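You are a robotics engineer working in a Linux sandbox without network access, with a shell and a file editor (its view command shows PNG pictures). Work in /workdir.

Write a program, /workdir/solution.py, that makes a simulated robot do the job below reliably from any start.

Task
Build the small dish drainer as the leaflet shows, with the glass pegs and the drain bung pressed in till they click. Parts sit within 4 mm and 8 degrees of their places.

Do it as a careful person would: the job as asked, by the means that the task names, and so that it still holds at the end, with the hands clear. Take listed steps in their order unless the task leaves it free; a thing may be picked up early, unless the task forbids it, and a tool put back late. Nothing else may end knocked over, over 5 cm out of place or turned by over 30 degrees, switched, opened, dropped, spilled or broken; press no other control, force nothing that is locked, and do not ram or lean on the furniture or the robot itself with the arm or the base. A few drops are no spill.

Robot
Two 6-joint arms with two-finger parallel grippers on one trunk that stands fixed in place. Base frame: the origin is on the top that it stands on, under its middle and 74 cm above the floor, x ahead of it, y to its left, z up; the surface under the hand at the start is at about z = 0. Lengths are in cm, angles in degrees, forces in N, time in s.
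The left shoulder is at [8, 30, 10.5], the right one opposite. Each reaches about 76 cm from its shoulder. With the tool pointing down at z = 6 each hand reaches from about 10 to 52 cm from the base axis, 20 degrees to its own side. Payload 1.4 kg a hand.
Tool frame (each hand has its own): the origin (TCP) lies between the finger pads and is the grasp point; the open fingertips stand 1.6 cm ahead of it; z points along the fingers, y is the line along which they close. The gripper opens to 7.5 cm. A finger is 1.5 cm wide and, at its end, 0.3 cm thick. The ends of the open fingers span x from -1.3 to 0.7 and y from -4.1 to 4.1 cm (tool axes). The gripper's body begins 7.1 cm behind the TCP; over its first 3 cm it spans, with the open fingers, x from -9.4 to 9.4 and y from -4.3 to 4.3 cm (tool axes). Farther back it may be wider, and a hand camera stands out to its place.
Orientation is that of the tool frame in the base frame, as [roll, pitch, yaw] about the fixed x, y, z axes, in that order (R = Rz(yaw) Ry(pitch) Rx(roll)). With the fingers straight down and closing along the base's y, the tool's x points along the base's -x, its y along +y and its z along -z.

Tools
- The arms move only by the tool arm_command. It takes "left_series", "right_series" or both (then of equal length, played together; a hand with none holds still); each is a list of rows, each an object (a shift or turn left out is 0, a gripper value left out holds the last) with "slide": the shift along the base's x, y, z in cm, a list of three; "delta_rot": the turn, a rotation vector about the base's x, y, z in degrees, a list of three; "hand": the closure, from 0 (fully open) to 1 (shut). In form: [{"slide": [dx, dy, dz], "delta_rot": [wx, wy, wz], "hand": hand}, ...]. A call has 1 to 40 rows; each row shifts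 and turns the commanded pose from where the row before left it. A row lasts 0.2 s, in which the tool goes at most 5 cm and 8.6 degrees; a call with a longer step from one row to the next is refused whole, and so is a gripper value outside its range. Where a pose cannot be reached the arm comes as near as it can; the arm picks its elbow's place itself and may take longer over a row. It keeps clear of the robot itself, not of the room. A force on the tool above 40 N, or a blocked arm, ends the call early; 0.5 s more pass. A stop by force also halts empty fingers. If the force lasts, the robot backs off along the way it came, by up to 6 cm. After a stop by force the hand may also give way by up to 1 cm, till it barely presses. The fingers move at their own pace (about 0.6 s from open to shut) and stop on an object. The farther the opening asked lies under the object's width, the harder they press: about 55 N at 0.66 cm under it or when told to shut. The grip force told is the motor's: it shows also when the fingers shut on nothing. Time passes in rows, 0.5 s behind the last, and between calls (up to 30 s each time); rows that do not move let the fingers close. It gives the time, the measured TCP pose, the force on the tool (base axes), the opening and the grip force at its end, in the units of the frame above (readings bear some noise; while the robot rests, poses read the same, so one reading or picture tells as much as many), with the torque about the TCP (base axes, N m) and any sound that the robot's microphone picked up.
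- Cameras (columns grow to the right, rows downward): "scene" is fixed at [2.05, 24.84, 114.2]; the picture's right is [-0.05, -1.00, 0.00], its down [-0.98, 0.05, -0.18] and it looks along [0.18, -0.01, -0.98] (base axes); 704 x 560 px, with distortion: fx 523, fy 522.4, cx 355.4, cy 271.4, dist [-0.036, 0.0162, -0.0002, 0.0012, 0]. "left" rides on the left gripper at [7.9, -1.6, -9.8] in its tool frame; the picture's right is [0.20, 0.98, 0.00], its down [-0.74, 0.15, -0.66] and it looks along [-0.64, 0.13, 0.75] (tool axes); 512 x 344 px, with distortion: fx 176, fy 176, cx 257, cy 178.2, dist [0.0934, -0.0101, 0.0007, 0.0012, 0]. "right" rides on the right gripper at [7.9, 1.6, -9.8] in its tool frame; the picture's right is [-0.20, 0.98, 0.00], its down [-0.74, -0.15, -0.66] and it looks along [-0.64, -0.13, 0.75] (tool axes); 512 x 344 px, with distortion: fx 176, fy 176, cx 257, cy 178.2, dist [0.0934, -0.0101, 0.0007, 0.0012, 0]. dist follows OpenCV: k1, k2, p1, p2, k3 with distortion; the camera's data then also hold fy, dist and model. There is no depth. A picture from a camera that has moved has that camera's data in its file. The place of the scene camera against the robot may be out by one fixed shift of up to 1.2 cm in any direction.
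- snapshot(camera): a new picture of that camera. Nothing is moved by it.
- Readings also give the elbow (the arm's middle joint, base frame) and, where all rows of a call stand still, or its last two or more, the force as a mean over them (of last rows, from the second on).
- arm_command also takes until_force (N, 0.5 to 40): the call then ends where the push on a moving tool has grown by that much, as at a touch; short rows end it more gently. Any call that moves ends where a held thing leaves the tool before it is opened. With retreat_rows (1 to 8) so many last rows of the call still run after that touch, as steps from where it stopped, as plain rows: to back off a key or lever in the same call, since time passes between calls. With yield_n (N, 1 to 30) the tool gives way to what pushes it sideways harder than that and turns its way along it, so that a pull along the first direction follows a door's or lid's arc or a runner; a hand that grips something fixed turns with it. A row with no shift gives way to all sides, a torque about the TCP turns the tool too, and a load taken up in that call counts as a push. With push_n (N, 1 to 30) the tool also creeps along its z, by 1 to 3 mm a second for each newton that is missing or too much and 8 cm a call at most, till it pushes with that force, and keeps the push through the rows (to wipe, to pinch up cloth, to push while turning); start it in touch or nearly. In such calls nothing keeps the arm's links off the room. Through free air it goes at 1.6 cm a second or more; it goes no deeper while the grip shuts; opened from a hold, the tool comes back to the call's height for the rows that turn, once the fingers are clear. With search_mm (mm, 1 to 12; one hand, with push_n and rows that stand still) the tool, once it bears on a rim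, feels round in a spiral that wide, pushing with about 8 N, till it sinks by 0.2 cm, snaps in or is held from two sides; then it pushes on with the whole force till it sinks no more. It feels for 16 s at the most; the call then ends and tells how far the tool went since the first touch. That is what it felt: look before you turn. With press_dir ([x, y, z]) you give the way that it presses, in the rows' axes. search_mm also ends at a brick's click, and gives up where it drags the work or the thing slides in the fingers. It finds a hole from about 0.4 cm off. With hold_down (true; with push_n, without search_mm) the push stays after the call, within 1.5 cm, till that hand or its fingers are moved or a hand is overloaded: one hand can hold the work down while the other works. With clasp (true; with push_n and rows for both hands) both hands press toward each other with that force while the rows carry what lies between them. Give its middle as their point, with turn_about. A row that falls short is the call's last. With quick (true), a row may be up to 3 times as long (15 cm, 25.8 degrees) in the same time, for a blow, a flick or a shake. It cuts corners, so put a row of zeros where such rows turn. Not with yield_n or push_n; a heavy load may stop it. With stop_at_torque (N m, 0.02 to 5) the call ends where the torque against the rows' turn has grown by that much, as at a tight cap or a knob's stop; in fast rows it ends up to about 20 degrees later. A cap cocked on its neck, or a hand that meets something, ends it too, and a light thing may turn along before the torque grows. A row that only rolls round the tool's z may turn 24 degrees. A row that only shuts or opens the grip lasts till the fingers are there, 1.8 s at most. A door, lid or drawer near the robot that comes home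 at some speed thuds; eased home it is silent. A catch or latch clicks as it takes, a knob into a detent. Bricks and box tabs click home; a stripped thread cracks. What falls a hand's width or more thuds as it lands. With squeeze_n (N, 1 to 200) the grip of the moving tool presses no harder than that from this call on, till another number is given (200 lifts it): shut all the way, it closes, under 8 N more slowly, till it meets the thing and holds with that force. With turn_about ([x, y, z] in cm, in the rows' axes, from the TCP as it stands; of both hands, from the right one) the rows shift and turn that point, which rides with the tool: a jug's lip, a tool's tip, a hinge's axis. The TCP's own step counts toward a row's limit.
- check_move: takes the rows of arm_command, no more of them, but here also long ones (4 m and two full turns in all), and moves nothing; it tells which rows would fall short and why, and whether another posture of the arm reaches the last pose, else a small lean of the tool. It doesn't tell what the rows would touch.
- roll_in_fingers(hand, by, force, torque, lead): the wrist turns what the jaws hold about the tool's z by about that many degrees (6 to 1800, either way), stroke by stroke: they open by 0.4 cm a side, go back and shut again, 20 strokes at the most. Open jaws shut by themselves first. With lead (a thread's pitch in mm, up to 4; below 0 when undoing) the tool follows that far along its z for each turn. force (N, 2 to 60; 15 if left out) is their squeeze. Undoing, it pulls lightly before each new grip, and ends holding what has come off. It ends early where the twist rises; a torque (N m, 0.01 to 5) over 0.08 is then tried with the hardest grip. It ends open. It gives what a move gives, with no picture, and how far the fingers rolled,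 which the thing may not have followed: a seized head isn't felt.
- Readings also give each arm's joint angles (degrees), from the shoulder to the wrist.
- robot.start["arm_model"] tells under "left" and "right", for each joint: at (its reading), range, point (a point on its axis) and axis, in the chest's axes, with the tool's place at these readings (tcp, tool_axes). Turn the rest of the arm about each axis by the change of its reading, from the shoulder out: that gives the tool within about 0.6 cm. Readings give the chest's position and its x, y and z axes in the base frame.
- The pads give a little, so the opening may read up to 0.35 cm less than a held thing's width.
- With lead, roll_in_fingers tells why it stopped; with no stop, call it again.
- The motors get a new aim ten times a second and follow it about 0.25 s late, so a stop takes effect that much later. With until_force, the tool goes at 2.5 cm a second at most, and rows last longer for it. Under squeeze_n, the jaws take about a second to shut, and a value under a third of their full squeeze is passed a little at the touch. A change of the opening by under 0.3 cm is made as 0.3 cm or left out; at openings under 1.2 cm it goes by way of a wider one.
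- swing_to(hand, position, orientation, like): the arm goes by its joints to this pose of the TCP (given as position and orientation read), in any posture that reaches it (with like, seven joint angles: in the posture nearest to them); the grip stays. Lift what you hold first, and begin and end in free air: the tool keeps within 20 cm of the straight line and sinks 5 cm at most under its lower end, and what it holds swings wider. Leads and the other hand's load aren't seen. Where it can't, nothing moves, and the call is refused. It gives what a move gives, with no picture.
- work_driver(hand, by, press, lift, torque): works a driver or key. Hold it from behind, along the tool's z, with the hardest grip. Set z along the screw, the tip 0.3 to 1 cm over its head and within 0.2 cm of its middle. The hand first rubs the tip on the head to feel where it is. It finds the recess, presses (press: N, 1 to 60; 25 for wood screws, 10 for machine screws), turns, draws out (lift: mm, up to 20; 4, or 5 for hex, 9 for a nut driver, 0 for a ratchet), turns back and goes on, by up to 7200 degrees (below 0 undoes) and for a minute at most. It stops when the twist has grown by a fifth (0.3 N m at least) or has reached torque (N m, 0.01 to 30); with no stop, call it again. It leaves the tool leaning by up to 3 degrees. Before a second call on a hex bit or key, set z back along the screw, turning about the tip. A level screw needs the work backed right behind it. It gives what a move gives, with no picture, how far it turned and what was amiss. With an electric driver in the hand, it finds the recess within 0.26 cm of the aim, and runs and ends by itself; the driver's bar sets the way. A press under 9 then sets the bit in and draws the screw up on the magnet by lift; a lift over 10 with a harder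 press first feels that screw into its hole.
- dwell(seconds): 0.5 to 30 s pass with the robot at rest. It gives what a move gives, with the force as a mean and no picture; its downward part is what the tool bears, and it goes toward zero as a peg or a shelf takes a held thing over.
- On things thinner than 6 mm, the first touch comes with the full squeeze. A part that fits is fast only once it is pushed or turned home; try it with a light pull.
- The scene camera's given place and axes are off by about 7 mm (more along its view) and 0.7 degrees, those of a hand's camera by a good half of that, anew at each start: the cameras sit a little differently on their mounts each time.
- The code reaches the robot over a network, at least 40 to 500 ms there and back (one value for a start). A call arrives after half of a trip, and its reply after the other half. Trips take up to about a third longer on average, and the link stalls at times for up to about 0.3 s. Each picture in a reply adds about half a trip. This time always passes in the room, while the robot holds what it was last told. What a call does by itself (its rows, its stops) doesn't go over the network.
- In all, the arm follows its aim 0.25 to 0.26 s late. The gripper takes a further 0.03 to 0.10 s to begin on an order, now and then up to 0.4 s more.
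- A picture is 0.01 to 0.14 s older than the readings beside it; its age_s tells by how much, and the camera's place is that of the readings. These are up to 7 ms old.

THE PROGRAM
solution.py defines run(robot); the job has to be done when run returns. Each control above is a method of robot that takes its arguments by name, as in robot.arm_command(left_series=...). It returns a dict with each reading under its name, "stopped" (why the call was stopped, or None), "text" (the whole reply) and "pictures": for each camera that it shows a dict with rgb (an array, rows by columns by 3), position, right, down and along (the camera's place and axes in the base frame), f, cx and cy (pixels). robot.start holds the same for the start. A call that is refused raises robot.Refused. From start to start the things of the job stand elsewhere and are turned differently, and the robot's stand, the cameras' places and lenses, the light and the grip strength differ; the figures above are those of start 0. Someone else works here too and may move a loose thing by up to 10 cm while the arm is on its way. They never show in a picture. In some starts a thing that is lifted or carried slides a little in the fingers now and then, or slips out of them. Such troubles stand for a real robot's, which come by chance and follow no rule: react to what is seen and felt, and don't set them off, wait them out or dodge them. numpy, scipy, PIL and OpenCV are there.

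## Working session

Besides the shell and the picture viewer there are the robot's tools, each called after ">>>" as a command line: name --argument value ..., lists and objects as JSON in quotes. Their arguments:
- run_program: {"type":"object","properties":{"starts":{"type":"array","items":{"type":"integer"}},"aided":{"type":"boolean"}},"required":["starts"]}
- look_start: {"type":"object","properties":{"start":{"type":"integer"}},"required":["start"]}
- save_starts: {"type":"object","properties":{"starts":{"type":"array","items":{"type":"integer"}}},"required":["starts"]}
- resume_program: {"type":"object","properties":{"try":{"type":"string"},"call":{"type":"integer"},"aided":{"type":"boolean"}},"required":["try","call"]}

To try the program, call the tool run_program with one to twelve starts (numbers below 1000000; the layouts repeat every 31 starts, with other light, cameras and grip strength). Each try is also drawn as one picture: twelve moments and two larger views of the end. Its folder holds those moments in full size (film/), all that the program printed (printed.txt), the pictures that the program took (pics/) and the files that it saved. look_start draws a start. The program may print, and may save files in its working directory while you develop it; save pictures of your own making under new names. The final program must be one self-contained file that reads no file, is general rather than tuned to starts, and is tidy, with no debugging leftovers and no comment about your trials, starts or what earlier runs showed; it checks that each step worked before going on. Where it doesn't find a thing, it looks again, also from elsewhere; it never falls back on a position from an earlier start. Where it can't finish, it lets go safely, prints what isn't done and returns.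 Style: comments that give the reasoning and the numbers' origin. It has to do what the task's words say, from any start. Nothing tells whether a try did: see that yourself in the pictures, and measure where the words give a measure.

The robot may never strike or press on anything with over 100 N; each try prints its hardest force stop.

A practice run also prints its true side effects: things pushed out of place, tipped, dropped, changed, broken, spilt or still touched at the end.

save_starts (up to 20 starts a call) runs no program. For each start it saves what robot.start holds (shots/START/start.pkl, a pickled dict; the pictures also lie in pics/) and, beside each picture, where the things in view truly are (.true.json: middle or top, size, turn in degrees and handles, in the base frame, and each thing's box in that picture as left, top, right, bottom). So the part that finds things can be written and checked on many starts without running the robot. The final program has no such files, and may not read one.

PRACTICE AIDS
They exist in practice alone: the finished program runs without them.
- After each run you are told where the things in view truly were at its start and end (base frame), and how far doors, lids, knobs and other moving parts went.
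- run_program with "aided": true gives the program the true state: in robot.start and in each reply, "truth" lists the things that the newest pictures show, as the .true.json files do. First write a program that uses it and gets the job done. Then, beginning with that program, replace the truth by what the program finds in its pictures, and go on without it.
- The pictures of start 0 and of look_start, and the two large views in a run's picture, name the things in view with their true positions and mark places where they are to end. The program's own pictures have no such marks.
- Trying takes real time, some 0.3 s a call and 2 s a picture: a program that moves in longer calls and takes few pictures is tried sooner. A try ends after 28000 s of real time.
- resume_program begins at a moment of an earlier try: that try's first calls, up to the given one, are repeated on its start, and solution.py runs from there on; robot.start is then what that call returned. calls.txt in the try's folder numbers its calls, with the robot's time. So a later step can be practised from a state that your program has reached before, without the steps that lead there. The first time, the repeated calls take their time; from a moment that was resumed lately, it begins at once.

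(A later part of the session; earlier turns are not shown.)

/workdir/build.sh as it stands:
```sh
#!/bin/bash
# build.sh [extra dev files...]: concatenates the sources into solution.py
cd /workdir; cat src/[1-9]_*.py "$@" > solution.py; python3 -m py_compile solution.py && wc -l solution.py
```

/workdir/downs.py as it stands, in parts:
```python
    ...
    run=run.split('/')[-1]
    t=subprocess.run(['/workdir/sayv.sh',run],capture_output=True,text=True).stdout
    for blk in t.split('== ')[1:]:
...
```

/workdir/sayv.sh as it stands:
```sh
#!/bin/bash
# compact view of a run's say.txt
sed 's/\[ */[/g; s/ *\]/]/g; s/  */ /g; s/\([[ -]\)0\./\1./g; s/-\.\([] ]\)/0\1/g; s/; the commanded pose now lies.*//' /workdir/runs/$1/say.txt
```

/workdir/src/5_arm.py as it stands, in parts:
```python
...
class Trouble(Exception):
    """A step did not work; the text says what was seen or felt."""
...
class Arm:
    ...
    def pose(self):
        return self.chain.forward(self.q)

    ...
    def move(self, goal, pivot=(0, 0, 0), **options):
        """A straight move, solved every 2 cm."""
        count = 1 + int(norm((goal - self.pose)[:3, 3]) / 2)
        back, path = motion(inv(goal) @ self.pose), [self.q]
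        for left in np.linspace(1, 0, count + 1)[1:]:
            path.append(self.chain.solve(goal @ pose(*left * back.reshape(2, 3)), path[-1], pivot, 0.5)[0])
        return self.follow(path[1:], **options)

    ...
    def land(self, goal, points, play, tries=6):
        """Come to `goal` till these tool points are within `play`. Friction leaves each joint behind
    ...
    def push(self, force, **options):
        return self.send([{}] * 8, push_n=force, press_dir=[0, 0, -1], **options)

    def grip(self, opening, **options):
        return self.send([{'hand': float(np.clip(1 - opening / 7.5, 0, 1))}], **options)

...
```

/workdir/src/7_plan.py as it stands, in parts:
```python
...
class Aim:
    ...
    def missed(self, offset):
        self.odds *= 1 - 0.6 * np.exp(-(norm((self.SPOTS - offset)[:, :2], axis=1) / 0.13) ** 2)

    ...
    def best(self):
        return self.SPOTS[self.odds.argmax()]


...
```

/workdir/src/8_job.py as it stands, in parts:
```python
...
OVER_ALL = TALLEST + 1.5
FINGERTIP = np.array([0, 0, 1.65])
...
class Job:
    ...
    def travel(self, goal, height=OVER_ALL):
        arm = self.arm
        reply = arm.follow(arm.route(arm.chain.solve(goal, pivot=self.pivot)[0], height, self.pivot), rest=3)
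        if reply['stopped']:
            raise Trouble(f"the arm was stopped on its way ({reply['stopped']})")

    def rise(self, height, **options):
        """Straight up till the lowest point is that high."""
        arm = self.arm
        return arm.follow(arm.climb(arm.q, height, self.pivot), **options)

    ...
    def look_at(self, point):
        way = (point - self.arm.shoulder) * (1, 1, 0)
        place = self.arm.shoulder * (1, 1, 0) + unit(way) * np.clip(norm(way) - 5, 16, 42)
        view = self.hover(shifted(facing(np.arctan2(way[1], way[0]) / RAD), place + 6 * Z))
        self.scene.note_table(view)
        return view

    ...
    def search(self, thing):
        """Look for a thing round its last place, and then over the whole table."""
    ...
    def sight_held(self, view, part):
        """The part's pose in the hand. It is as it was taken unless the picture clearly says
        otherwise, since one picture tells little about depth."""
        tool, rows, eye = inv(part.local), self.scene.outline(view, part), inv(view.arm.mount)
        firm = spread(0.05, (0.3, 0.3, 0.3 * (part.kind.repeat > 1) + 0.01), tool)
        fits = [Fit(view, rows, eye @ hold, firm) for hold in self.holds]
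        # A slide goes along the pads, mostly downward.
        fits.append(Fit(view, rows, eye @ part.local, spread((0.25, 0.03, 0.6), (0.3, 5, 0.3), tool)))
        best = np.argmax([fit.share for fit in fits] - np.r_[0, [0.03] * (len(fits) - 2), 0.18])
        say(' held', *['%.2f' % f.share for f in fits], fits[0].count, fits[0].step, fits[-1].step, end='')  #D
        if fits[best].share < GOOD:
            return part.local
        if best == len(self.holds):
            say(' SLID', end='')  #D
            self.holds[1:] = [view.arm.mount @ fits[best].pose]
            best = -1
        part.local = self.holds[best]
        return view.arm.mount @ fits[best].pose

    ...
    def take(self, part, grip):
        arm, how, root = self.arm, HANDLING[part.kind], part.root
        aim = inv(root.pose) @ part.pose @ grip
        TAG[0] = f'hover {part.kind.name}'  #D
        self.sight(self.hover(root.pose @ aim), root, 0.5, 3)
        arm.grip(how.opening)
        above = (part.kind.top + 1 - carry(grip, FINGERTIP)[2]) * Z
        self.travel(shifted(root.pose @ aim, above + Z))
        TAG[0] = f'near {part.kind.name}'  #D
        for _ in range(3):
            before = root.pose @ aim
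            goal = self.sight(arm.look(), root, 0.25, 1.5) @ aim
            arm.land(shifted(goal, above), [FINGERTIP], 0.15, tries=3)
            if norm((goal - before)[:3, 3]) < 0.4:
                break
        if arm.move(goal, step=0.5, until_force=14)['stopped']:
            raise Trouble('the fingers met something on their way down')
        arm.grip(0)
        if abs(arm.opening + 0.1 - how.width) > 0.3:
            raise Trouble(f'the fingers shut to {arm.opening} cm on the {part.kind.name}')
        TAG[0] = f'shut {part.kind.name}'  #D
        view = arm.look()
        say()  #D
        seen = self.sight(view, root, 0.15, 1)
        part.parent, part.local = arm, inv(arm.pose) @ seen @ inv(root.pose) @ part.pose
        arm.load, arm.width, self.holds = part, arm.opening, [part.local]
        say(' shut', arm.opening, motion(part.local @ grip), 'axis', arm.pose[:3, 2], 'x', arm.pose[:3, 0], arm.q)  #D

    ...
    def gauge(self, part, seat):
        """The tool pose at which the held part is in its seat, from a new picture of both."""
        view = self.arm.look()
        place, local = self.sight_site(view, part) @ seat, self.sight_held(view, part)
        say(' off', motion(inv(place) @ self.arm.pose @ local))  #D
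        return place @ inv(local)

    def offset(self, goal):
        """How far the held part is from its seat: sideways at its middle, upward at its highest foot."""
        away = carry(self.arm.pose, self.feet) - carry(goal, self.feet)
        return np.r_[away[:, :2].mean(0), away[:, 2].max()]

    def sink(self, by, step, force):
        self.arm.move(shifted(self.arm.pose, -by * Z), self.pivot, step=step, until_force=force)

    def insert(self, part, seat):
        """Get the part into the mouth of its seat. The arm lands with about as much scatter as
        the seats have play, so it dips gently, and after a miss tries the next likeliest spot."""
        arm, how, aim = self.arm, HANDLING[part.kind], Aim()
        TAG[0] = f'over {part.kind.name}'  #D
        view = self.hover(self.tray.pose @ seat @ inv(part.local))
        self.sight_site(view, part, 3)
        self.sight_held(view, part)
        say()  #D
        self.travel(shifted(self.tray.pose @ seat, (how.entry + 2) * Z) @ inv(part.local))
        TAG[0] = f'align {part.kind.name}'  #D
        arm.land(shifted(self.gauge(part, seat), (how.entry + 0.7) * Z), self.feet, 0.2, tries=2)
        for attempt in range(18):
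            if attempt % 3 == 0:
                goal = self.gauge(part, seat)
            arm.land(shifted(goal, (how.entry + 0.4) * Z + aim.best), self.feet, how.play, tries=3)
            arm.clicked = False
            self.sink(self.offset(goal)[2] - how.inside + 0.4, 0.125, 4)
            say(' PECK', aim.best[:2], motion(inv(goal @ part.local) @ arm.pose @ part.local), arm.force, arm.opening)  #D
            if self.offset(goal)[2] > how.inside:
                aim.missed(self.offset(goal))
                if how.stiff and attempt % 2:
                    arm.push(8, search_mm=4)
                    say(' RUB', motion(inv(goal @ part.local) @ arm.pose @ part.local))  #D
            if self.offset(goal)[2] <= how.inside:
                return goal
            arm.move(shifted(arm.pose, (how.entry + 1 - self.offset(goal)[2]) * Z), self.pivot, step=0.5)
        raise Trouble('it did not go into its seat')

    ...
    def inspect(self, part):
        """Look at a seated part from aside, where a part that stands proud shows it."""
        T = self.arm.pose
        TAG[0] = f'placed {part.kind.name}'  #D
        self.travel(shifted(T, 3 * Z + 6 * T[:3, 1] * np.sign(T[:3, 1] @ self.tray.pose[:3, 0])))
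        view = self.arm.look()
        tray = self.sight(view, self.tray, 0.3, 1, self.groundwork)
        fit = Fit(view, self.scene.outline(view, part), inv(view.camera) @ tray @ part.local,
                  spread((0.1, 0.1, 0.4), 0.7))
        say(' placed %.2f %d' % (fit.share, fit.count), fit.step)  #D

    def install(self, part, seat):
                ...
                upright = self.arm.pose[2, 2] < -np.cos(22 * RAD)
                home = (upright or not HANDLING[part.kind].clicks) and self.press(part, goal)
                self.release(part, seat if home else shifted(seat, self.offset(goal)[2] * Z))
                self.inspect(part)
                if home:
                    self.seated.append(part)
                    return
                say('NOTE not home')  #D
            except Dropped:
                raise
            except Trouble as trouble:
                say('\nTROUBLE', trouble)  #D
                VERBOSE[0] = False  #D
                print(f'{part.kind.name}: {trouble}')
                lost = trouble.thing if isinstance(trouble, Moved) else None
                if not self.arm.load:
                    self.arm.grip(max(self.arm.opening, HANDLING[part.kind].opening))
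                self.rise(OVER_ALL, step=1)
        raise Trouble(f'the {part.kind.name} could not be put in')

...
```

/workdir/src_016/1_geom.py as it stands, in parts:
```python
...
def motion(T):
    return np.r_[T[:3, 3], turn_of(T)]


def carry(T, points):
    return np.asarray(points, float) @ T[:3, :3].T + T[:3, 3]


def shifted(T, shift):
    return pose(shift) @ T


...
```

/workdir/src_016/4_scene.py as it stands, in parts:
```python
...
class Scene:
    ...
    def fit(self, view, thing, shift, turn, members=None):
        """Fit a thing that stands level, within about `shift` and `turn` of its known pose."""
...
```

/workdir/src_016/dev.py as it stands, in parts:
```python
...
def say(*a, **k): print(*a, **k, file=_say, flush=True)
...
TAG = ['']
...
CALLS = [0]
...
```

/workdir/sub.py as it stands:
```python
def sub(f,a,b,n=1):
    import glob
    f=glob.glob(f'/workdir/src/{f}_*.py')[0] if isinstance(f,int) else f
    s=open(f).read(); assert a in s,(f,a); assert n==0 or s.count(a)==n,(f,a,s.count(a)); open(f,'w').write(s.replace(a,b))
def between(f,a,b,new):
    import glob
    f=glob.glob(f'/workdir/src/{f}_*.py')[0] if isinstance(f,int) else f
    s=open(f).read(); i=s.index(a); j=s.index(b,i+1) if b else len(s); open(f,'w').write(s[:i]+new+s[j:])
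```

View /workdir/v/m.png

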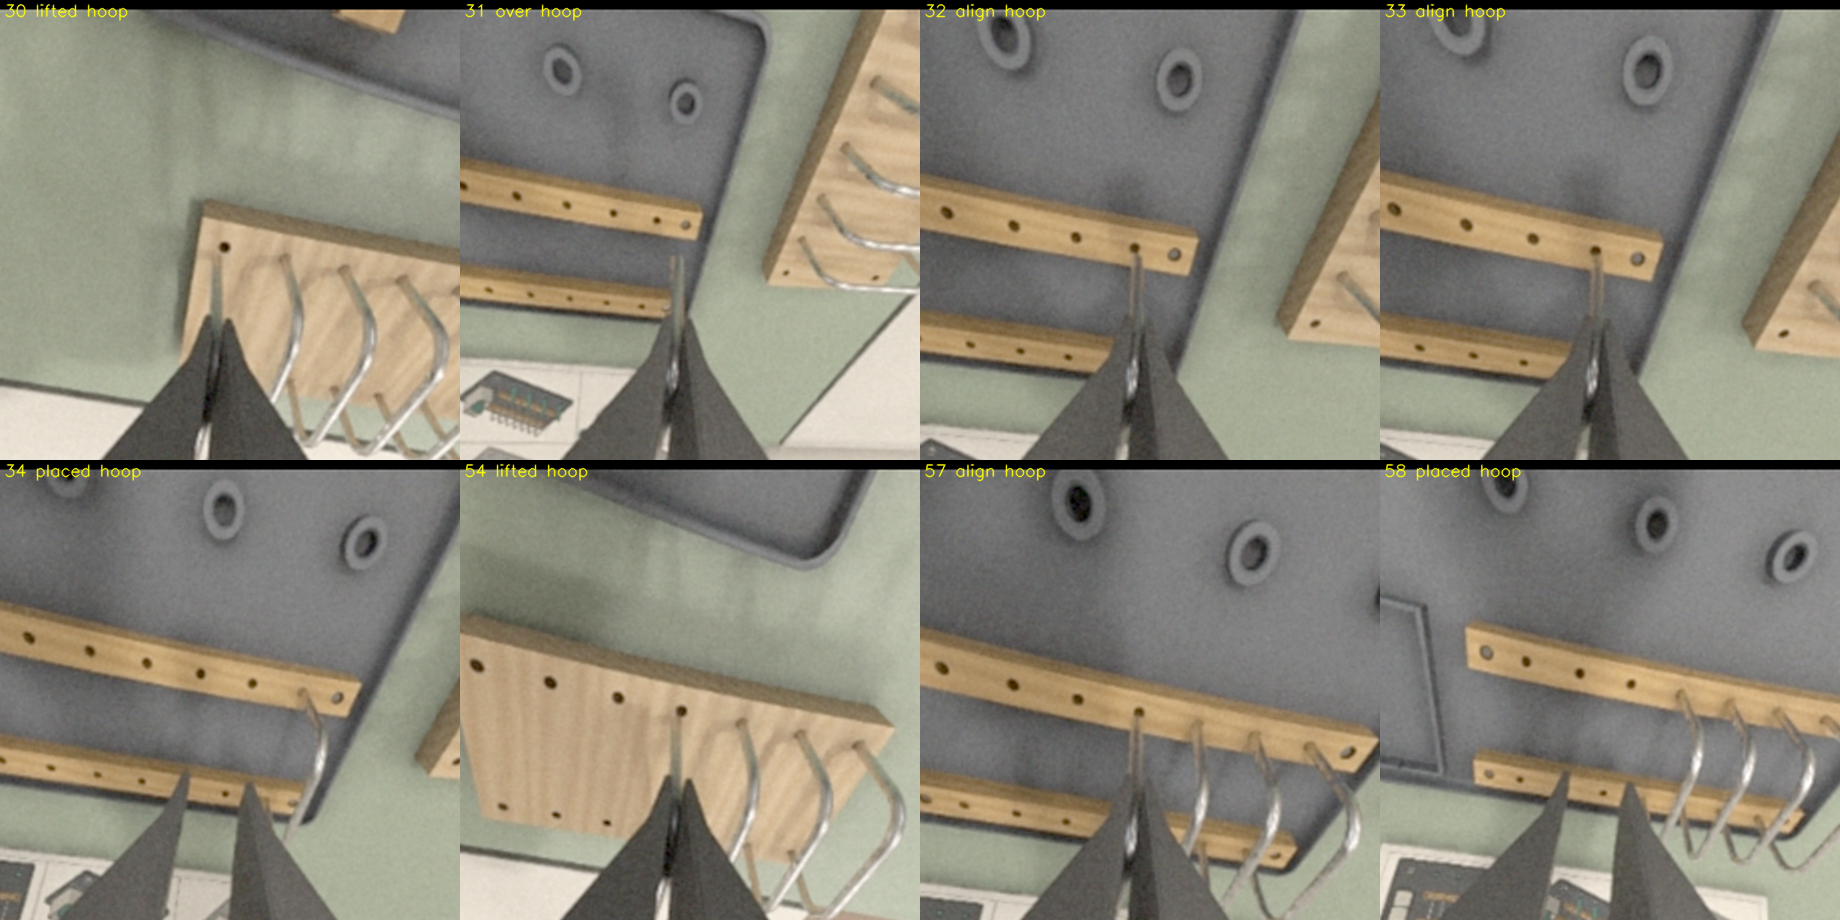

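```bash
cd /workdir && python3 - <<'E'
from sub import *
sub(8,"""        arm.load, arm.width, self.holds = part, arm.opening, [part.local]
        say(' shut', arm.opening, motion(part.local @ grip),""","""        say(' raw', motion(part.local @ grip), end='')  #D
        if part.kind is hoop_kind:
            # The pads set its plane; only the place within that plane comes from the picture.
            x, _, z, _, pitch, _ = motion(grip.T[:3, :3].T @ np.eye(3) if False else part.local @ grip)
            part.local = pose((x, 0, z), pitch * Y) @ inv(grip)
        arm.load, arm.width, self.holds = part, arm.opening, [part.local]
        say(' shut', arm.opening, motion(part.local @ grip),""")
sub(8,"motion(grip.T[:3, :3].T @ np.eye(3) if False else part.local @ grip)","motion(part.local @ grip)")
sub(8,"""        tool, rows, eye = inv(part.local)""","""        if part.kind is hoop_kind:      # seen edge-on, and its chrome mirrors what lies behind it
            return part.local
        tool, rows, eye = inv(part.local)""")
between(8,"        arm.land(shifted(self.gauge(part, seat), (how.entry + 0.7)","        raise Trouble('it did not go","""        gap = 1.6       # the first dip starts high, in case the part has slid down unseen
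        arm.land(shifted(self.gauge(part, seat), (how.entry + gap) * Z), self.feet, 0.3, tries=1)
        for attempt in range(18):
            if attempt % 3 == 0:
                goal = self.gauge(part, seat)
            arm.land(shifted(goal, (how.entry + gap) * Z + aim.best), self.feet, how.play, tries=3)
            arm.clicked, gap = False, 0.4
            self.sink(self.offset(goal)[2] - how.inside + 0.4, 0.125, 4)
            say(' PECK', aim.best[:2], motion(inv(goal @ part.local) @ arm.pose @ part.local), arm.force, arm.opening)  #D
            early = self.offset(goal)[2] - how.entry
            if early > 0.25:
                say('NOTE early %.2f' % early)  #D
                slide = inv(arm.pose) @ shifted(arm.pose, -early * Z)
                part.local, goal = slide @ part.local, goal @ inv(slide)
                self.holds.append(part.local)
            if self.offset(goal)[2] > how.inside:
                aim.missed(self.offset(goal))
                if how.stiff and attempt % 2:
                    arm.push(8, search_mm=4)
                    say(' RUB', motion(inv(goal @ part.local) @ arm.pose @ part.local))  #D
            if self.offset(goal)[2] <= how.inside:
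                return goal
            arm.move(shifted(arm.pose, (how.entry + 1 - self.offset(goal)[2]) * Z), self.pivot, step=0.5)
""")
sub(8,"""self.travel(shifted(T, 3 * Z + 6 * T[:3, 1] * np.sign(T[:3, 1] @ self.tray.pose[:3, 0])))""",
"""aside = 7 * T[:3, 1] * np.sign(T[:3, 1] @ self.tray.pose[:3, 0]) - 3 * T[:3, 0]
        self.travel(shifted(T, aside * (1, 1, 0) + (OVER_ALL - carry(T, FINGERTIP)[2]) * Z))""")
sub(8,"""        say(' placed %.2f %d' % (fit.share, fit.count), fit.step)  #D""","""        say(' placed %.2f %d' % (fit.share, fit.count), fit.step)  #D""")
sub(8,"""            except Dropped:
                raise
""","""            except Dropped:
                say('\\nNOTE DROPPED', CALLS[0])  #D
                raise
""")
sub(8,"""    except Trouble as trouble:
        print(trouble)
    finally""","""    except Trouble as trouble:
        print(trouble)
        part = job.arm.load  #D
        if part:  #D
            job.arm.load = None; at = part.pose[:3, 3]; part.parent, part.local = None, None  #D
            TAG[0] = 'fallen'; job.arm.grip(7.5); job.rise(OVER_ALL, step=1)  #D
            for aside in (0 * X, 9 * Y, -9 * Y, -9 * X, 7 * X): job.look_at(at + aside)  #D
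    finally""")
E
./build.sh src/dev.py
cat > dig.py <<'E'
#!/usr/bin/env python3
import sys,re,subprocess,glob
for run in sum((sorted(glob.glob('/workdir/runs/'+a+('*' if '_' not in a else ''))) for a in sys.argv[1:]),[]):
    run=run.split('/')[-1]
    t=subprocess.run(['/workdir/sayv.sh',run],capture_output=True,text=True).stdout
    line=[]
    for blk in t.split('== ')[1:]:
        name=blk.split('\n')[0].split();ev=[]
        v=re.search(r' v(\d+) ',blk)
        for m in re.finditer(r'SLID|RUB|SEARCH \w+|REFOUND|TROUBLE [^\n]*|left the tool|placed (\S+) (\d+) (\[[^\]]*\])|NOTE [^\n]*|cal \w+',blk):
            s=m.group(0)
            if s.startswith('placed'):
                z=float(m.group(3).strip('[]').split()[2].replace('-.','-0.') if m.group(3).strip('[]').split()[2]!='.' else 0)
                if float(m.group(1))>=.7 and z<.25: continue
                s='placed %s/%s z%.2f'%(m.group(1),m.group(2),z)
            ev.append({'SLID':'S','RUB':'~'}.get(s,'<'+s.replace('TROUBLE ','!').replace('NOTE ','')[:70]+'>'))
        n=blk.count('PECK')
        line.append(name[0][0]+str(n)+(''.join(ev)+('@c%s/v%s'%(name[2],v.group(1) if v else '') if n>6 or any(len(e)>1 or e=='S' for e in ev) else '')))
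    print('#',run,' '.join(line))
E
```

```text
1515 solution.py
```

>>> run_program --starts '[30,8,16,4,12,3,26,0,15,9,20,5]' --aided true

```text
start 30: the program ran to its end; ended at 1237 s after 523 calls; force stops 0; side effects: none; picture: runs/020_start30/film.png
truly, at the start (base frame, cm): drainer base middle [28.2, 32.1, 1.2], turned -91.0 degrees; drainer rail middle [44.0, 48.0, 0.9], turned -90.0 degrees; drainer rail middle [44.0, 16.5, 0.9], turned -89.0 degrees; plate hoop middle [12.0, 60.3, 5.1], turned 14.0 degrees; plate hoop middle [15.3, 61.1, 5.1], turned 14.0 degrees; plate hoop middle [18.6, 61.9, 5.1], turned 14.0 degrees; plate hoop middle [21.9, 62.7, 5.1], turned 14.0 degrees; plate hoop middle [25.2, 63.6, 5.1], turned 14.0 degrees; plate hoop middle [28.5, 64.4, 5.1], turned 14.0 degrees; plate hoop middle [31.8, 65.2, 5.1], turned 14.0 degrees; cutlery cup middle [18.1, 6.5, 4.3], turned -98.0 degrees; cup divider middle [24.3, -7.4, 5.7], turned -86.0 degrees; glass peg middle [32.0, 3.8, 5.6], turned -93.0 degrees; glass peg middle [31.7, -1.8, 5.6], turned -93.0 degrees; glass peg middle [37.3, -2.1, 5.6], turned -93.0 degrees; drain bung middle [4.6, 9.0, 1.3], turned -68.0 degrees
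truly, at the end (base frame, cm): drainer base middle [28.2, 32.1, 1.2], turned -91.0 degrees; drainer rail middle [37.2, 36.4, 1.7], turned -91.0 degrees; drainer rail middle [28.2, 36.6, 1.7], turned 89.0 degrees; plate hoop middle [32.5, 26.4, 5.5], turned -91.0 degrees; plate hoop middle [32.6, 29.7, 5.5], turned -91.0 degrees; plate hoop middle [32.6, 33.1, 5.5], turned -91.0 degrees; plate hoop middle [32.7, 36.3, 5.5], turned -91.0 degrees; plate hoop middle [32.8, 39.9, 5.5], turned -91.0 degrees; plate hoop middle [32.8, 43.3, 5.5], turned -91.0 degrees; plate hoop middle [32.9, 46.7, 5.5], turned -91.0 degrees; cutlery cup middle [32.3, 17.1, 5.1], turned -91.0 degrees; cup divider middle [32.4, 17.1, 6.5], turned -91.0 degrees; glass peg middle [20.9, 40.3, 6.1], turned 9.0 degrees; glass peg middle [20.6, 25.3, 6.1], turned -71.0 degrees; glass peg middle [21.0, 47.8, 6.1], turned 11.0 degrees; glass peg middle [20.7, 32.8, 6.1], turned 29.0 degrees

start 8: the program ran to its end; ended at 733 s after 306 calls; force stops 0; side effects: none; picture: runs/020_start8/film.png
truly, at the start (base frame, cm): drainer base middle [25.7, 32.0, 1.2], turned -91.0 degrees; drainer rail middle [43.9, 47.7, 0.9], turned -93.0 degrees; drainer rail middle [43.5, 17.3, 0.9], turned -91.0 degrees; plate hoop middle [8.2, 60.1, 5.1], turned 18.0 degrees; plate hoop middle [11.4, 61.1, 5.1], turned 18.0 degrees; plate hoop middle [14.7, 62.2, 5.1], turned 18.0 degrees; plate hoop middle [17.9, 63.2, 5.1], turned 18.0 degrees; plate hoop middle [21.1, 64.2, 5.1], turned 18.0 degrees; plate hoop middle [24.4, 65.3, 5.1], turned 18.0 degrees; plate hoop middle [27.6, 66.3, 5.1], turned 18.0 degrees; cutlery cup middle [19.8, 6.0, 4.3], turned -81.0 degrees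; cup divider middle [28.0, -6.9, 5.7], turned -99.0 degrees; glass peg middle [31.2, 5.9, 5.6], turned -75.0 degrees; glass peg middle [36.6, 7.4, 5.6], turned -75.0 degrees; glass peg middle [32.7, 0.5, 5.6], turned -75.0 degrees; glass peg middle [38.1, 2.0, 5.6], turned -75.0 degrees
truly, at the end (base frame, cm): drainer base middle [25.7, 32.0, 1.2], turned -91.0 degrees; drainer rail middle [34.8, 36.2, 1.7], turned -91.0 degrees; drainer rail middle [25.8, 36.4, 1.7], turned 89.0 degrees; plate hoop middle [30.0, 26.1, 5.5], turned -92.0 degrees; plate hoop middle [30.1, 29.5, 5.5], turned -91.0 degrees; plate hoop middle [30.2, 32.9, 5.5], turned -91.0 degrees; plate hoop middle [30.3, 36.3, 5.5], turned -91.0 degrees; plate hoop middle [30.4, 39.7, 5.5], turned -91.0 degrees; plate hoop middle [30.5, 43.1, 5.5], turned -91.0 degrees; plate hoop middle [30.5, 46.5, 5.5], turned -92.0 degrees; cutlery cup middle [21.7, 4.6, 4.3], turned -72.0 degrees; cup divider middle [28.0, -6.9, 5.7], turned -99.0 degrees; glass peg middle [31.2, 5.9, 5.6], turned -75.0 degrees; glass peg middle [36.6, 7.4, 5.6], turned -75.0 degrees; glass peg middle [32.7, 0.5, 5.6], turned -75.0 degrees; glass peg middle [38.1, 2.0, 5.6], turned -75.0 degrees
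it slipped out of the fingers

start 16: the program ran to its end; ended at 234 s after 122 calls; force stops 0; side effects: none; picture: runs/020_start16/film.png
truly, at the start (base frame, cm): drainer base middle [27.4, 7.6, 1.2], turned -91.0 degrees; drainer rail middle [49.0, 23.0, 0.9], turned -90.0 degrees; drainer rail middle [47.3, -6.5, 0.9], turned -88.0 degrees; plate hoop middle [24.0, 37.2, 5.1], turned 8.0 degrees; plate hoop middle [27.3, 37.7, 5.1], turned 8.0 degrees; plate hoop middle [30.7, 38.2, 5.1], turned 8.0 degrees; plate hoop middle [34.1, 38.7, 5.1], turned 8.0 degrees; plate hoop middle [37.4, 39.2, 5.1], turned 8.0 degrees; plate hoop middle [40.8, 39.7, 5.1], turned 8.0 degrees; plate hoop middle [44.2, 40.1, 5.1], turned 8.0 degrees; cutlery cup middle [22.6, -19.8, 4.3], turned -88.0 degrees; cup divider middle [32.8, -32.4, 5.7], turned -90.0 degrees; glass peg middle [36.0, -16.6, 5.6], turned -89.0 degrees; glass peg middle [41.6, -16.5, 5.6], turned -89.0 degrees; glass peg middle [36.1, -22.2, 5.6], turned -89.0 degrees; glass peg middle [41.7, -22.1, 5.6], turned -89.0 degrees
truly, at the end (base frame, cm): drainer base middle [27.4, 7.6, 1.2], turned -91.0 degrees; drainer rail middle [36.2, 12.0, 2.5], turned 91.0 degrees; drainer rail middle [47.3, -6.5, 0.9], turned -88.0 degrees; plate hoop middle [24.0, 37.2, 5.1], turned 8.0 degrees; plate hoop middle [27.3, 37.7, 5.1], turned 8.0 degrees; plate hoop middle [30.7, 38.2, 5.1], turned 8.0 degrees; plate hoop middle [34.1, 38.7, 5.1], turned 8.0 degrees; plate hoop middle [37.4, 39.2, 5.1], turned 8.0 degrees; plate hoop middle [40.8, 39.7, 5.1], turned 8.0 degrees; plate hoop middle [44.2, 40.1, 5.1], turned 8.0 degrees; cutlery cup middle [22.6, -19.8, 4.3],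 turned -88.0 degrees; cup divider middle [32.8, -32.4, 5.7], turned -90.0 degrees; glass peg middle [36.0, -16.6, 5.6], turned -89.0 degrees; glass peg middle [41.6, -16.5, 5.6], turned -89.0 degrees; glass peg middle [36.1, -22.2, 5.6], turned -89.0 degrees; glass peg middle [41.7, -22.1, 5.6], turned -89.0 degrees
the rail could not be put in

start 4: the program ran to its end; ended at 1369 s after 572 calls; force stops 0; side effects: none; picture: runs/020_start4/film.png
truly, at the start (base frame, cm): drainer base middle [32.3, 31.6, 1.2], turned -87.0 degrees; drainer rail middle [48.5, 49.7, 0.9], turned -88.0 degrees; drainer rail middle [49.8, 19.8, 0.9], turned -93.0 degrees; plate hoop middle [14.5, 64.1, 5.1], turned -8.0 degrees; plate hoop middle [17.9, 63.6, 5.1], turned -8.0 degrees; plate hoop middle [21.3, 63.1, 5.1], turned -8.0 degrees; plate hoop middle [24.6, 62.6, 5.1], turned -8.0 degrees; plate hoop middle [28.0, 62.1, 5.1], turned -8.0 degrees; plate hoop middle [31.4, 61.6, 5.1], turned -8.0 degrees; plate hoop middle [34.7, 61.2, 5.1], turned -8.0 degrees; cutlery cup middle [25.9, 4.7, 4.3], turned -92.0 degrees; cup divider middle [28.8, -6.6, 5.7], turned -87.0 degrees; glass peg middle [37.8, 5.1, 5.6], turned -105.0 degrees; glass peg middle [43.3, 3.7, 5.6], turned -105.0 degrees; glass peg middle [36.4, -0.3, 5.6], turned -105.0 degrees; glass peg middle [41.8, -1.7, 5.6], turned -105.0 degrees
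truly, at the end (base frame, cm): drainer base middle [32.2, 31.6, 1.2], turned -87.0 degrees; drainer rail middle [41.0, 36.5, 1.7], turned -87.0 degrees; drainer rail middle [32.0, 36.0, 1.7], turned 93.0 degrees; plate hoop middle [36.9, 26.0, 5.5], turned -87.0 degrees; plate hoop middle [36.8, 29.4, 5.5], turned -87.0 degrees; plate hoop middle [36.3, 39.9, 5.5], turned -87.0 degrees; plate hoop middle [36.1, 43.0, 5.5], turned -87.0 degrees; plate hoop middle [36.0, 46.5, 5.5], turned -87.0 degrees; cutlery cup middle [37.4, 16.9, 5.1], turned -87.0 degrees; cup divider middle [37.4, 16.9, 6.5], turned -87.0 degrees; glass peg middle [25.1, 24.2, 6.1], turned -67.0 degrees; glass peg middle [24.0, 46.7, 6.1], turned -7.0 degrees; glass peg middle [24.7, 31.7, 6.1], turned -46.0 degrees; drain bung middle [25.5, 16.2, 2.1], turned -158.0 degrees; seal ring middle [23.0, -43.0, 1.0], turned -90.0 degrees; seal ring middle [23.0, -52.0, 1.0], turned -90.0 degrees

start 12: the program ran to its end; ended at 1198 s after 597 calls; force stops 0; side effects: none; picture: runs/020_start12/film.png
truly, at the start (base frame, cm): drainer base middle [26.8, 27.1, 1.2], turned -95.0 degrees; drainer rail middle [44.8, 45.1, 0.9], turned -90.0 degrees; drainer rail middle [44.0, 12.0, 0.9], turned -90.0 degrees; plate hoop middle [19.3, 60.7, 5.1], turned -3.0 degrees; plate hoop middle [22.7, 60.6, 5.1], turned -3.0 degrees; plate hoop middle [26.0, 60.4, 5.1], turned -3.0 degrees; plate hoop middle [29.4, 60.3, 5.1], turned -3.0 degrees; plate hoop middle [32.8, 60.1, 5.1], turned -3.0 degrees; plate hoop middle [36.2, 59.9, 5.1], turned -3.0 degrees; plate hoop middle [39.6, 59.8, 5.1], turned -3.0 degrees; cutlery cup middle [17.8, 1.2, 4.3], turned -90.0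 degrees; cup divider middle [24.8, -6.7, 5.7], turned -86.0 degrees; glass peg middle [31.4, -3.1, 5.6], turned -59.0 degrees; glass peg middle [36.2, -0.2, 5.6], turned -59.0 degrees; glass peg middle [34.3, -7.9, 5.6], turned -59.0 degrees; glass peg middle [39.0, -5.0, 5.6], turned -59.0 degrees
truly, at the end (base frame, cm): drainer base middle [26.8, 27.1, 1.2], turned -95.0 degrees; drainer rail middle [36.1, 30.7, 1.7], turned -95.0 degrees; drainer rail middle [27.2, 31.6, 1.7], turned 85.0 degrees; plate hoop middle [30.7, 21.2, 5.5], turned -95.0 degrees; plate hoop middle [31.0, 24.3, 5.5], turned -96.0 degrees; plate hoop middle [31.3, 27.5, 5.5], turned -95.0 degrees; plate hoop middle [31.6, 31.1, 5.5], turned -96.0 degrees; plate hoop middle [31.9, 34.6, 5.5], turned -96.0 degrees; plate hoop middle [32.2, 37.9, 5.5], turned -95.0 degrees; plate hoop middle [32.5, 41.3, 5.5], turned -95.0 degrees; cutlery cup middle [29.8, 11.7, 5.1], turned 85.0 degrees; cup divider middle [29.9, 11.7, 6.5], turned -95.0 degrees; glass peg middle [20.7, 43.2, 6.1], turned 34.0 degrees; glass peg middle [19.4, 28.2, 6.1], turned 35.0 degrees; glass peg middle [20.1, 35.7, 6.1], turned 74.0 degrees; glass peg middle [18.7, 20.8, 6.1], turned -4.0 degrees
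cup: the cup is not at its place
bung: the fingers shut to 2.62 cm on the bung
bung: the fingers shut to 2.62 cm on the bung
bung: the fingers shut to 2.62 cm on the bung
bung: the fingers shut to 2.6 cm on the bung
the bung could not be put in

start 3: the program ran to its end; ended at 1130 s after 570 calls; force stops 0; side effects: none; picture: runs/020_start3/film.png
truly, at the start (base frame, cm): drainer base middle [28.4, 35.4, 1.2], turned -90.0 degrees; drainer rail middle [46.3, 54.5, 0.9], turned -88.0 degrees; drainer rail middle [49.0, 22.0, 0.9], turned -90.0 degrees; plate hoop middle [15.9, 68.4, 5.1], turned -7.0 degrees; plate hoop middle [19.3, 68.0, 5.1], turned -7.0 degrees; plate hoop middle [22.7, 67.6, 5.1], turned -7.0 degrees; plate hoop middle [26.0, 67.2, 5.1], turned -7.0 degrees; plate hoop middle [29.4, 66.8, 5.1], turned -7.0 degrees; plate hoop middle [32.8, 66.3, 5.1], turned -7.0 degrees; plate hoop middle [36.2, 65.9, 5.1], turned -7.0 degrees; cutlery cup middle [24.8, 9.9, 4.3], turned -94.0 degrees; cup divider middle [28.5, 0.6, 5.7], turned -77.0 degrees; glass peg middle [36.7, 11.3, 5.6], turned -87.0 degrees; glass peg middle [42.2, 11.6, 5.6], turned -87.0 degrees; glass peg middle [36.9, 5.7, 5.6], turned -87.0 degrees; glass peg middle [42.5, 6.0, 5.6], turned -87.0 degrees
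truly, at the end (base frame, cm): drainer base middle [28.4, 35.4, 1.2], turned -90.0 degrees; drainer rail middle [37.3, 39.8, 1.7], turned -90.0 degrees; drainer rail middle [28.3, 39.9, 1.7], turned 90.0 degrees; plate hoop middle [32.7, 29.8, 5.5], turned -91.0 degrees; plate hoop middle [32.8, 33.1, 5.5], turned -91.0 degrees; plate hoop middle [32.8, 36.7, 5.5], turned -91.0 degrees; plate hoop middle [32.8, 39.9, 5.5], turned -91.0 degrees; plate hoop middle [32.9, 43.2, 5.5], turned -91.0 degrees; plate hoop middle [32.8, 46.7, 5.5], turned -90.0 degrees; plate hoop middle [32.9, 50.3, 5.5], turned -91.0 degrees; cutlery cup middle [32.7, 20.4, 5.1], turned -90.0 degrees; cup divider middle [32.8, 20.4, 6.5], turned -90.0 degrees; glass peg middle [20.9, 35.9, 6.1], turned -41.0 degrees; glass peg middle [20.8, 28.4, 6.1], turned -2.0 degrees; drain bung middle [20.8, 20.4, 2.1], turned 116.0 degrees; seal ring middle [23.0, -47.0, 1.0], turned -90.0 degrees
divider: the base is not at its place
divider: the base is not at its place

start 26: the program ran to its end; ended at 1097 s after 530 calls; force stops 0; side effects: none; picture: runs/020_start26/film.png
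truly, at the start (base frame, cm): drainer base middle [27.6, 11.5, 1.2], turned -92.0 degrees; drainer rail middle [43.6, 26.8, 0.9], turned -92.0 degrees; drainer rail middle [43.7, -2.7, 0.9], turned -93.0 degrees; plate hoop middle [12.0, 47.9, 5.1], turned -16.0 degrees; plate hoop middle [15.3, 46.9, 5.1], turned -16.0 degrees; plate hoop middle [18.5, 45.9, 5.1], turned -16.0 degrees; plate hoop middle [21.8, 45.0, 5.1], turned -16.0 degrees; plate hoop middle [25.0, 44.0, 5.1], turned -16.0 degrees; plate hoop middle [28.3, 43.1, 5.1], turned -16.0 degrees; plate hoop middle [31.6, 42.1, 5.1], turned -16.0 degrees; cutlery cup middle [18.4, -15.9, 4.3], turned -91.0 degrees; cup divider middle [23.5, -25.2, 5.7], turned -82.0 degrees; glass peg middle [31.0, -13.8, 5.6], turned -91.0 degrees; glass peg middle [36.6, -13.9, 5.6], turned -91.0 degrees; glass peg middle [30.9, -19.4, 5.6], turned -91.0 degrees; glass peg middle [36.5, -19.5, 5.6], turned -91.0 degrees
truly, at the end (base frame, cm): drainer base middle [27.6, 11.5, 1.2], turned -92.0 degrees; drainer rail middle [36.7, 15.6, 1.7], turned -92.0 degrees; drainer rail middle [27.7, 16.0, 1.7], turned -92.0 degrees; plate hoop middle [31.8, 5.6, 5.5], turned -92.0 degrees; plate hoop middle [31.9, 8.9, 5.5], turned -92.0 degrees; plate hoop middle [32.1, 12.6, 5.5], turned -92.0 degrees; plate hoop middle [32.2, 15.7, 5.5], turned -92.0 degrees; plate hoop middle [32.3, 19.4, 5.5], turned -92.0 degrees; plate hoop middle [32.4, 22.5, 5.5], turned -92.0 degrees; plate hoop middle [32.5, 25.9, 5.5], turned -92.0 degrees; cutlery cup middle [31.6, -3.8, 5.1], turned -92.0 degrees; cup divider middle [31.6, -3.8, 6.5], turned -92.0 degrees; glass peg middle [20.7, 27.2, 6.1], turned -102.0 degrees; glass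 peg middle [20.1, 12.2, 6.1], turned -42.0 degrees; glass peg middle [20.4, 19.7, 6.1], turned -104.0 degrees; glass peg middle [19.9, 4.7, 6.1], turned -42.0 degrees
rail: the rail is not at its place
bung: the fingers met something on their way down

start 0: the program ran to its end; ended at 1023 s after 516 calls; force stops 0; side effects: none; picture: runs/020_start0/film.png
truly, at the start (base frame, cm): drainer base middle [27.6, 30.6, 1.2], turned -89.0 degrees; drainer rail middle [44.0, 48.0, 0.9], turned -90.0 degrees; drainer rail middle [44.0, 17.0, 0.9], turned -90.0 degrees; plate hoop middle [18.6, 64.1, 5.1], turned 10.0 degrees; plate hoop middle [21.9, 64.6, 5.1], turned 10.0 degrees; plate hoop middle [25.3, 65.2, 5.1], turned 10.0 degrees; plate hoop middle [28.6, 65.8, 5.1], turned 10.0 degrees; plate hoop middle [32.0, 66.4, 5.1], turned 10.0 degrees; plate hoop middle [35.3, 67.0, 5.1], turned 10.0 degrees; plate hoop middle [38.7, 67.6, 5.1], turned 10.0 degrees; cutlery cup middle [23.1, 4.7, 4.3], turned -87.0 degrees; cup divider middle [24.5, -6.0, 5.7], turned -69.0 degrees; glass peg middle [33.7, 6.1, 5.6], turned -96.0 degrees; glass peg middle [39.3, 5.5, 5.6], turned -96.0 degrees; glass peg middle [33.2, 0.5, 5.6], turned -96.0 degrees; glass peg middle [38.8, 0.0, 5.6], turned -96.0 degrees
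truly, at the end (base frame, cm): drainer base middle [27.5, 30.6, 1.2], turned -90.0 degrees; drainer rail middle [36.4, 35.2, 1.7], turned -90.0 degrees; drainer rail middle [27.4, 35.1, 1.7], turned 90.0 degrees; plate hoop middle [32.0, 25.0, 5.5], turned -89.0 degrees; plate hoop middle [31.9, 28.2, 5.5], turned -90.0 degrees; plate hoop middle [31.9, 31.7, 5.5], turned -90.0 degrees; plate hoop middle [31.9, 35.1, 5.5], turned -90.0 degrees; plate hoop middle [31.9, 38.5, 5.5], turned -90.0 degrees; plate hoop middle [31.9, 42.2, 5.5], turned -90.0 degrees; plate hoop middle [31.8, 45.3, 5.5], turned -90.0 degrees; cutlery cup middle [32.0, 15.7, 5.1], turned -90.0 degrees; cup divider middle [32.0, 15.8, 6.5], turned -90.0 degrees; glass peg middle [20.0, 38.6, 6.1], turned 31.0 degrees; glass peg middle [20.0, 23.6, 6.1], turned -50.0 degrees; glass peg middle [20.0, 31.1, 6.1], turned -10.0 degrees; drain bung middle [20.1, 15.6, 2.1], turned -163.0 degrees

start 15: the program ran to its end; ended at 1180 s after 555 calls; force stops 0; side effects: none; picture: runs/020_start15/film.png
truly, at the start (base frame, cm): drainer base middle [28.3, 34.0, 1.2], turned -91.0 degrees; drainer rail middle [44.0, 48.0, 0.9], turned -90.0 degrees; drainer rail middle [44.0, 17.0, 0.9], turned -90.0 degrees; plate hoop middle [13.5, 65.4, 5.1], turned -13.0 degrees; plate hoop middle [16.8, 64.7, 5.1], turned -13.0 degrees; plate hoop middle [20.1, 64.0, 5.1], turned -13.0 degrees; plate hoop middle [23.5, 63.2, 5.1], turned -13.0 degrees; plate hoop middle [26.8, 62.5, 5.1], turned -13.0 degrees; cutlery cup middle [18.0, 8.3, 4.3], turned -92.0 degrees; cup divider middle [28.6, -8.0, 5.7], turned -106.0 degrees; glass peg middle [31.6, 5.7, 5.6], turned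 -71.0 degrees; glass peg middle [36.9, 7.5, 5.6], turned -71.0 degrees; glass peg middle [33.4, 0.4, 5.6], turned -71.0 degrees; glass peg middle [38.7, 2.2, 5.6], turned -71.0 degrees; drain bung middle [10.8, -3.7, 1.3], turned -114.0 degrees; black filter cartridge middle [42.5, -25.5, 4.0], turned -90.0 degrees
truly, at the end (base frame, cm): drainer base middle [28.2, 34.1, 1.2], turned -91.0 degrees; drainer rail middle [37.2, 38.4, 1.7], turned -91.0 degrees; drainer rail middle [28.2, 38.6, 1.7], turned 89.0 degrees; plate hoop middle [32.4, 28.4, 5.5], turned -91.0 degrees; plate hoop middle [32.6, 32.0, 5.5], turned -91.0 degrees; plate hoop middle [32.6, 34.9, 5.5], turned -91.0 degrees; plate hoop middle [32.7, 38.3, 5.5], turned -91.0 degrees; plate hoop middle [32.7, 42.0, 5.5], turned -91.0 degrees; plate hoop middle [32.8, 45.4, 5.5], turned -91.0 degrees; plate hoop middle [32.9, 48.7, 5.5], turned -91.0 degrees; cutlery cup middle [32.2, 19.1, 5.1], turned -91.0 degrees; cup divider middle [32.2, 19.1, 6.5], turned -91.0 degrees; glass peg middle [21.0, 49.8, 6.1], turned 39.0 degrees; glass peg middle [20.7, 34.8, 6.1], turned -61.0 degrees; glass peg middle [20.8, 42.3, 6.1], turned -2.0 degrees; glass peg middle [20.5, 27.3, 6.1], turned -21.0 degrees
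bung: the fingers shut to 2.62 cm on the bung
bung: the fingers shut to 2.62 cm on the bung
bung: the fingers shut to 2.62 cm on the bung

start 9: the program ran to its end; ended at 943 s after 501 calls; force stops 0; side effects: none; picture: runs/020_start9/film.png
truly, at the start (base frame, cm): drainer base middle [28.2, 31.1, 1.2], turned -89.0 degrees; drainer rail middle [44.2, 48.9, 0.9], turned -91.0 degrees; drainer rail middle [44.1, 17.4, 0.9], turned -89.0 degrees; plate hoop middle [14.3, 60.4, 5.1], turned -1.0 degrees; plate hoop middle [17.7, 60.4, 5.1], turned -1.0 degrees; plate hoop middle [21.1, 60.3, 5.1], turned -1.0 degrees; plate hoop middle [24.5, 60.2, 5.1], turned -1.0 degrees; plate hoop middle [27.9, 60.2, 5.1], turned -1.0 degrees; plate hoop middle [31.3, 60.1, 5.1], turned -1.0 degrees; plate hoop middle [34.7, 60.0, 5.1], turned -1.0 degrees; cutlery cup middle [17.8, 5.3, 4.3], turned -96.0 degrees; cup divider middle [35.6, -6.3, 5.7], turned -63.0 degrees; glass peg middle [32.7, 6.6, 5.6], turned -83.0 degrees; glass peg middle [38.2, 7.3, 5.6], turned -83.0 degrees; glass peg middle [33.4, 1.1, 5.6], turned -83.0 degrees; glass peg middle [38.9, 1.8, 5.6], turned -83.0 degrees
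truly, at the end (base frame, cm): drainer base middle [28.2, 31.1, 1.2], turned -89.0 degrees; drainer rail middle [37.0, 35.8, 1.7], turned -89.0 degrees; drainer rail middle [28.0, 35.6, 1.7], turned 91.0 degrees; plate hoop middle [32.7, 25.7, 5.5], turned -89.0 degrees; plate hoop middle [32.6, 29.1, 5.5], turned -89.0 degrees; plate hoop middle [32.5, 32.3, 5.5], turned -88.0 degrees; plate hoop middle [32.5, 35.8, 5.5], turned -89.0 degrees; plate hoop middle [32.4, 39.1, 5.5], turned -89.0 degrees; plate hoop middle [32.3, 42.3, 5.5], turned -89.0 degrees; plate hoop middle [32.2, 45.9, 5.5], turned -89.0 degrees; cutlery cup middle [33.0, 16.2, 5.1], turned -88.0 degrees; cup divider middle [33.0, 16.2, 6.5], turned -88.0 degrees; glass peg middle [32.7, 6.6, 5.6], turned -83.0 degrees; glass peg middle [38.2, 7.3, 5.6], turned -83.0 degrees; glass peg middle [33.4, 1.1, 5.6], turned -83.0 degrees; glass peg middle [38.9, 1.8, 5.6], turned -83.0 degrees
the divider could not be put in

start 20: the program ran to its end; ended at 517 s after 239 calls; force stops 0; side effects: none; picture: runs/020_start20/film.png
truly, at the start (base frame, cm): drainer base middle [25.8, 31.7, 1.2], turned -89.0 degrees; drainer rail middle [43.1, 53.8, 0.9], turned -91.0 degrees; drainer rail middle [43.6, 13.3, 0.9], turned -93.0 degrees; plate hoop middle [16.5, 61.0, 5.1], turned 2.0 degrees; plate hoop middle [19.9, 61.2, 5.1], turned 2.0 degrees; plate hoop middle [23.3, 61.3, 5.1], turned 2.0 degrees; plate hoop middle [26.7, 61.4, 5.1], turned 2.0 degrees; plate hoop middle [33.5, 61.7, 5.1], turned 2.0 degrees; plate hoop middle [36.9, 61.9, 5.1], turned 2.0 degrees; cutlery cup middle [16.9, 6.6, 4.3], turned -95.0 degrees; cup divider middle [23.9, -7.1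, 5.7], turned -111.0 degrees; glass peg middle [31.0, 3.1, 5.6], turned -81.0 degrees; glass peg middle [36.6, 4.0, 5.6], turned -81.0 degrees; glass peg middle [31.9, -2.4, 5.6], turned -81.0 degrees; glass peg middle [37.4, -1.5, 5.6], turned -81.0 degrees; drain bung middle [10.4, -4.7, 1.3], turned -66.0 degrees
truly, at the end (base frame, cm): drainer base middle [25.8, 31.7, 1.2], turned -89.0 degrees; drainer rail middle [34.7, 36.3, 1.7], turned -89.0 degrees; drainer rail middle [25.7, 36.1, 1.7], turned 91.0 degrees; plate hoop middle [16.7, 61.1, 5.1], turned 3.0 degrees; plate hoop middle [20.1, 61.3, 5.1], turned 3.0 degrees; plate hoop middle [23.5, 61.5, 5.1], turned 3.0 degrees; plate hoop middle [26.8, 61.7, 5.1], turned 3.0 degrees; plate hoop middle [30.1, 39.6, 5.5], turned -88.0 degrees; plate hoop middle [30.0, 43.2, 5.5], turned -89.0 degrees; plate hoop middle [30.0, 46.4, 5.5], turned -89.0 degrees; cutlery cup middle [16.9, 6.6, 4.3], turned -95.0 degrees; glass peg middle [31.0, 3.1, 5.6], turned -81.0 degrees; glass peg middle [36.6, 4.0, 5.6], turned -81.0 degrees; drain bung middle [10.4, -4.7, 1.3], turned -66.0 degrees; hoop block middle [26.9, 61.8, 1.5], turned -87.0 degrees; seal ring middle [18.0, -52.0, 1.0], turned -90.0 degrees
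it slipped out of the fingers

start 5: the program ran to its end; ended at 167 s after 64 calls; force stops 0; side effects: none; picture: runs/020_start5/film.png
truly, at the start (base frame, cm): drainer base middle [30.5, 38.0, 1.2], turned -101.0 degrees; drainer rail middle [49.0, 53.1, 0.9], turned -90.0 degrees; drainer rail middle [49.0, 22.0, 0.9], turned -90.0 degrees; plate hoop middle [11.1, 67.7, 5.1], turned 3.0 degrees; plate hoop middle [14.5, 67.9, 5.1], turned 3.0 degrees; plate hoop middle [17.9, 68.0, 5.1], turned 3.0 degrees; plate hoop middle [28.1, 68.5, 5.1], turned 3.0 degrees; plate hoop middle [31.5, 68.7, 5.1], turned 3.0 degrees; cutlery cup middle [22.2, 10.6, 4.3], turned -81.0 degrees; cup divider middle [29.0, 0.1, 5.7], turned -100.0 degrees; glass peg middle [36.9, 8.5, 5.6], turned -69.0 degrees; glass peg middle [42.1, 10.5, 5.6], turned -69.0 degrees; glass peg middle [38.9, 3.3, 5.6], turned -69.0 degrees; glass peg middle [44.1, 5.3, 5.6], turned -69.0 degrees; drain bung middle [11.3, 13.2, 1.3], turned -58.0 degrees; white filter cartridge middle [38.5, -20.5, 4.0], turned -90.0 degrees
truly, at the end (base frame, cm): drainer base middle [30.5, 38.0, 1.2], turned -101.0 degrees; drainer rail middle [48.3, 52.6, 1.1], turned -92.0 degrees; drainer rail middle [49.0, 22.0, 0.9], turned -90.0 degrees; plate hoop middle [11.1, 67.7, 5.1], turned 3.0 degrees; plate hoop middle [14.5, 67.9, 5.1], turned 3.0 degrees; plate hoop middle [17.9, 68.0, 5.1], turned 3.0 degrees; plate hoop middle [21.3, 68.2, 5.1], turned 3.0 degrees; plate hoop middle [24.7, 68.4, 5.1], turned 3.0 degrees; plate hoop middle [28.1, 68.5, 5.1], turned 3.0 degrees; plate hoop middle [31.5, 68.7, 5.1], turned 3.0 degrees; cutlery cup middle [22.2, 10.6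, 4.3], turned -81.0 degrees; cup divider middle [29.0, 0.1, 5.7], turned -100.0 degrees; glass peg middle [36.9, 8.5, 5.6], turned -69.0 degrees; glass peg middle [42.1, 10.5, 5.6], turned -69.0 degrees; glass peg middle [38.9, 3.3, 5.6], turned -69.0 degrees; glass peg middle [44.1, 5.3, 5.6], turned -69.0 degrees
rail: the fingers met something on their way down
rail: the fingers shut to 1.76 cm on the rail
rail: the rail is not at its place
rail: the rail is not at its place
the rail could not be put in
```

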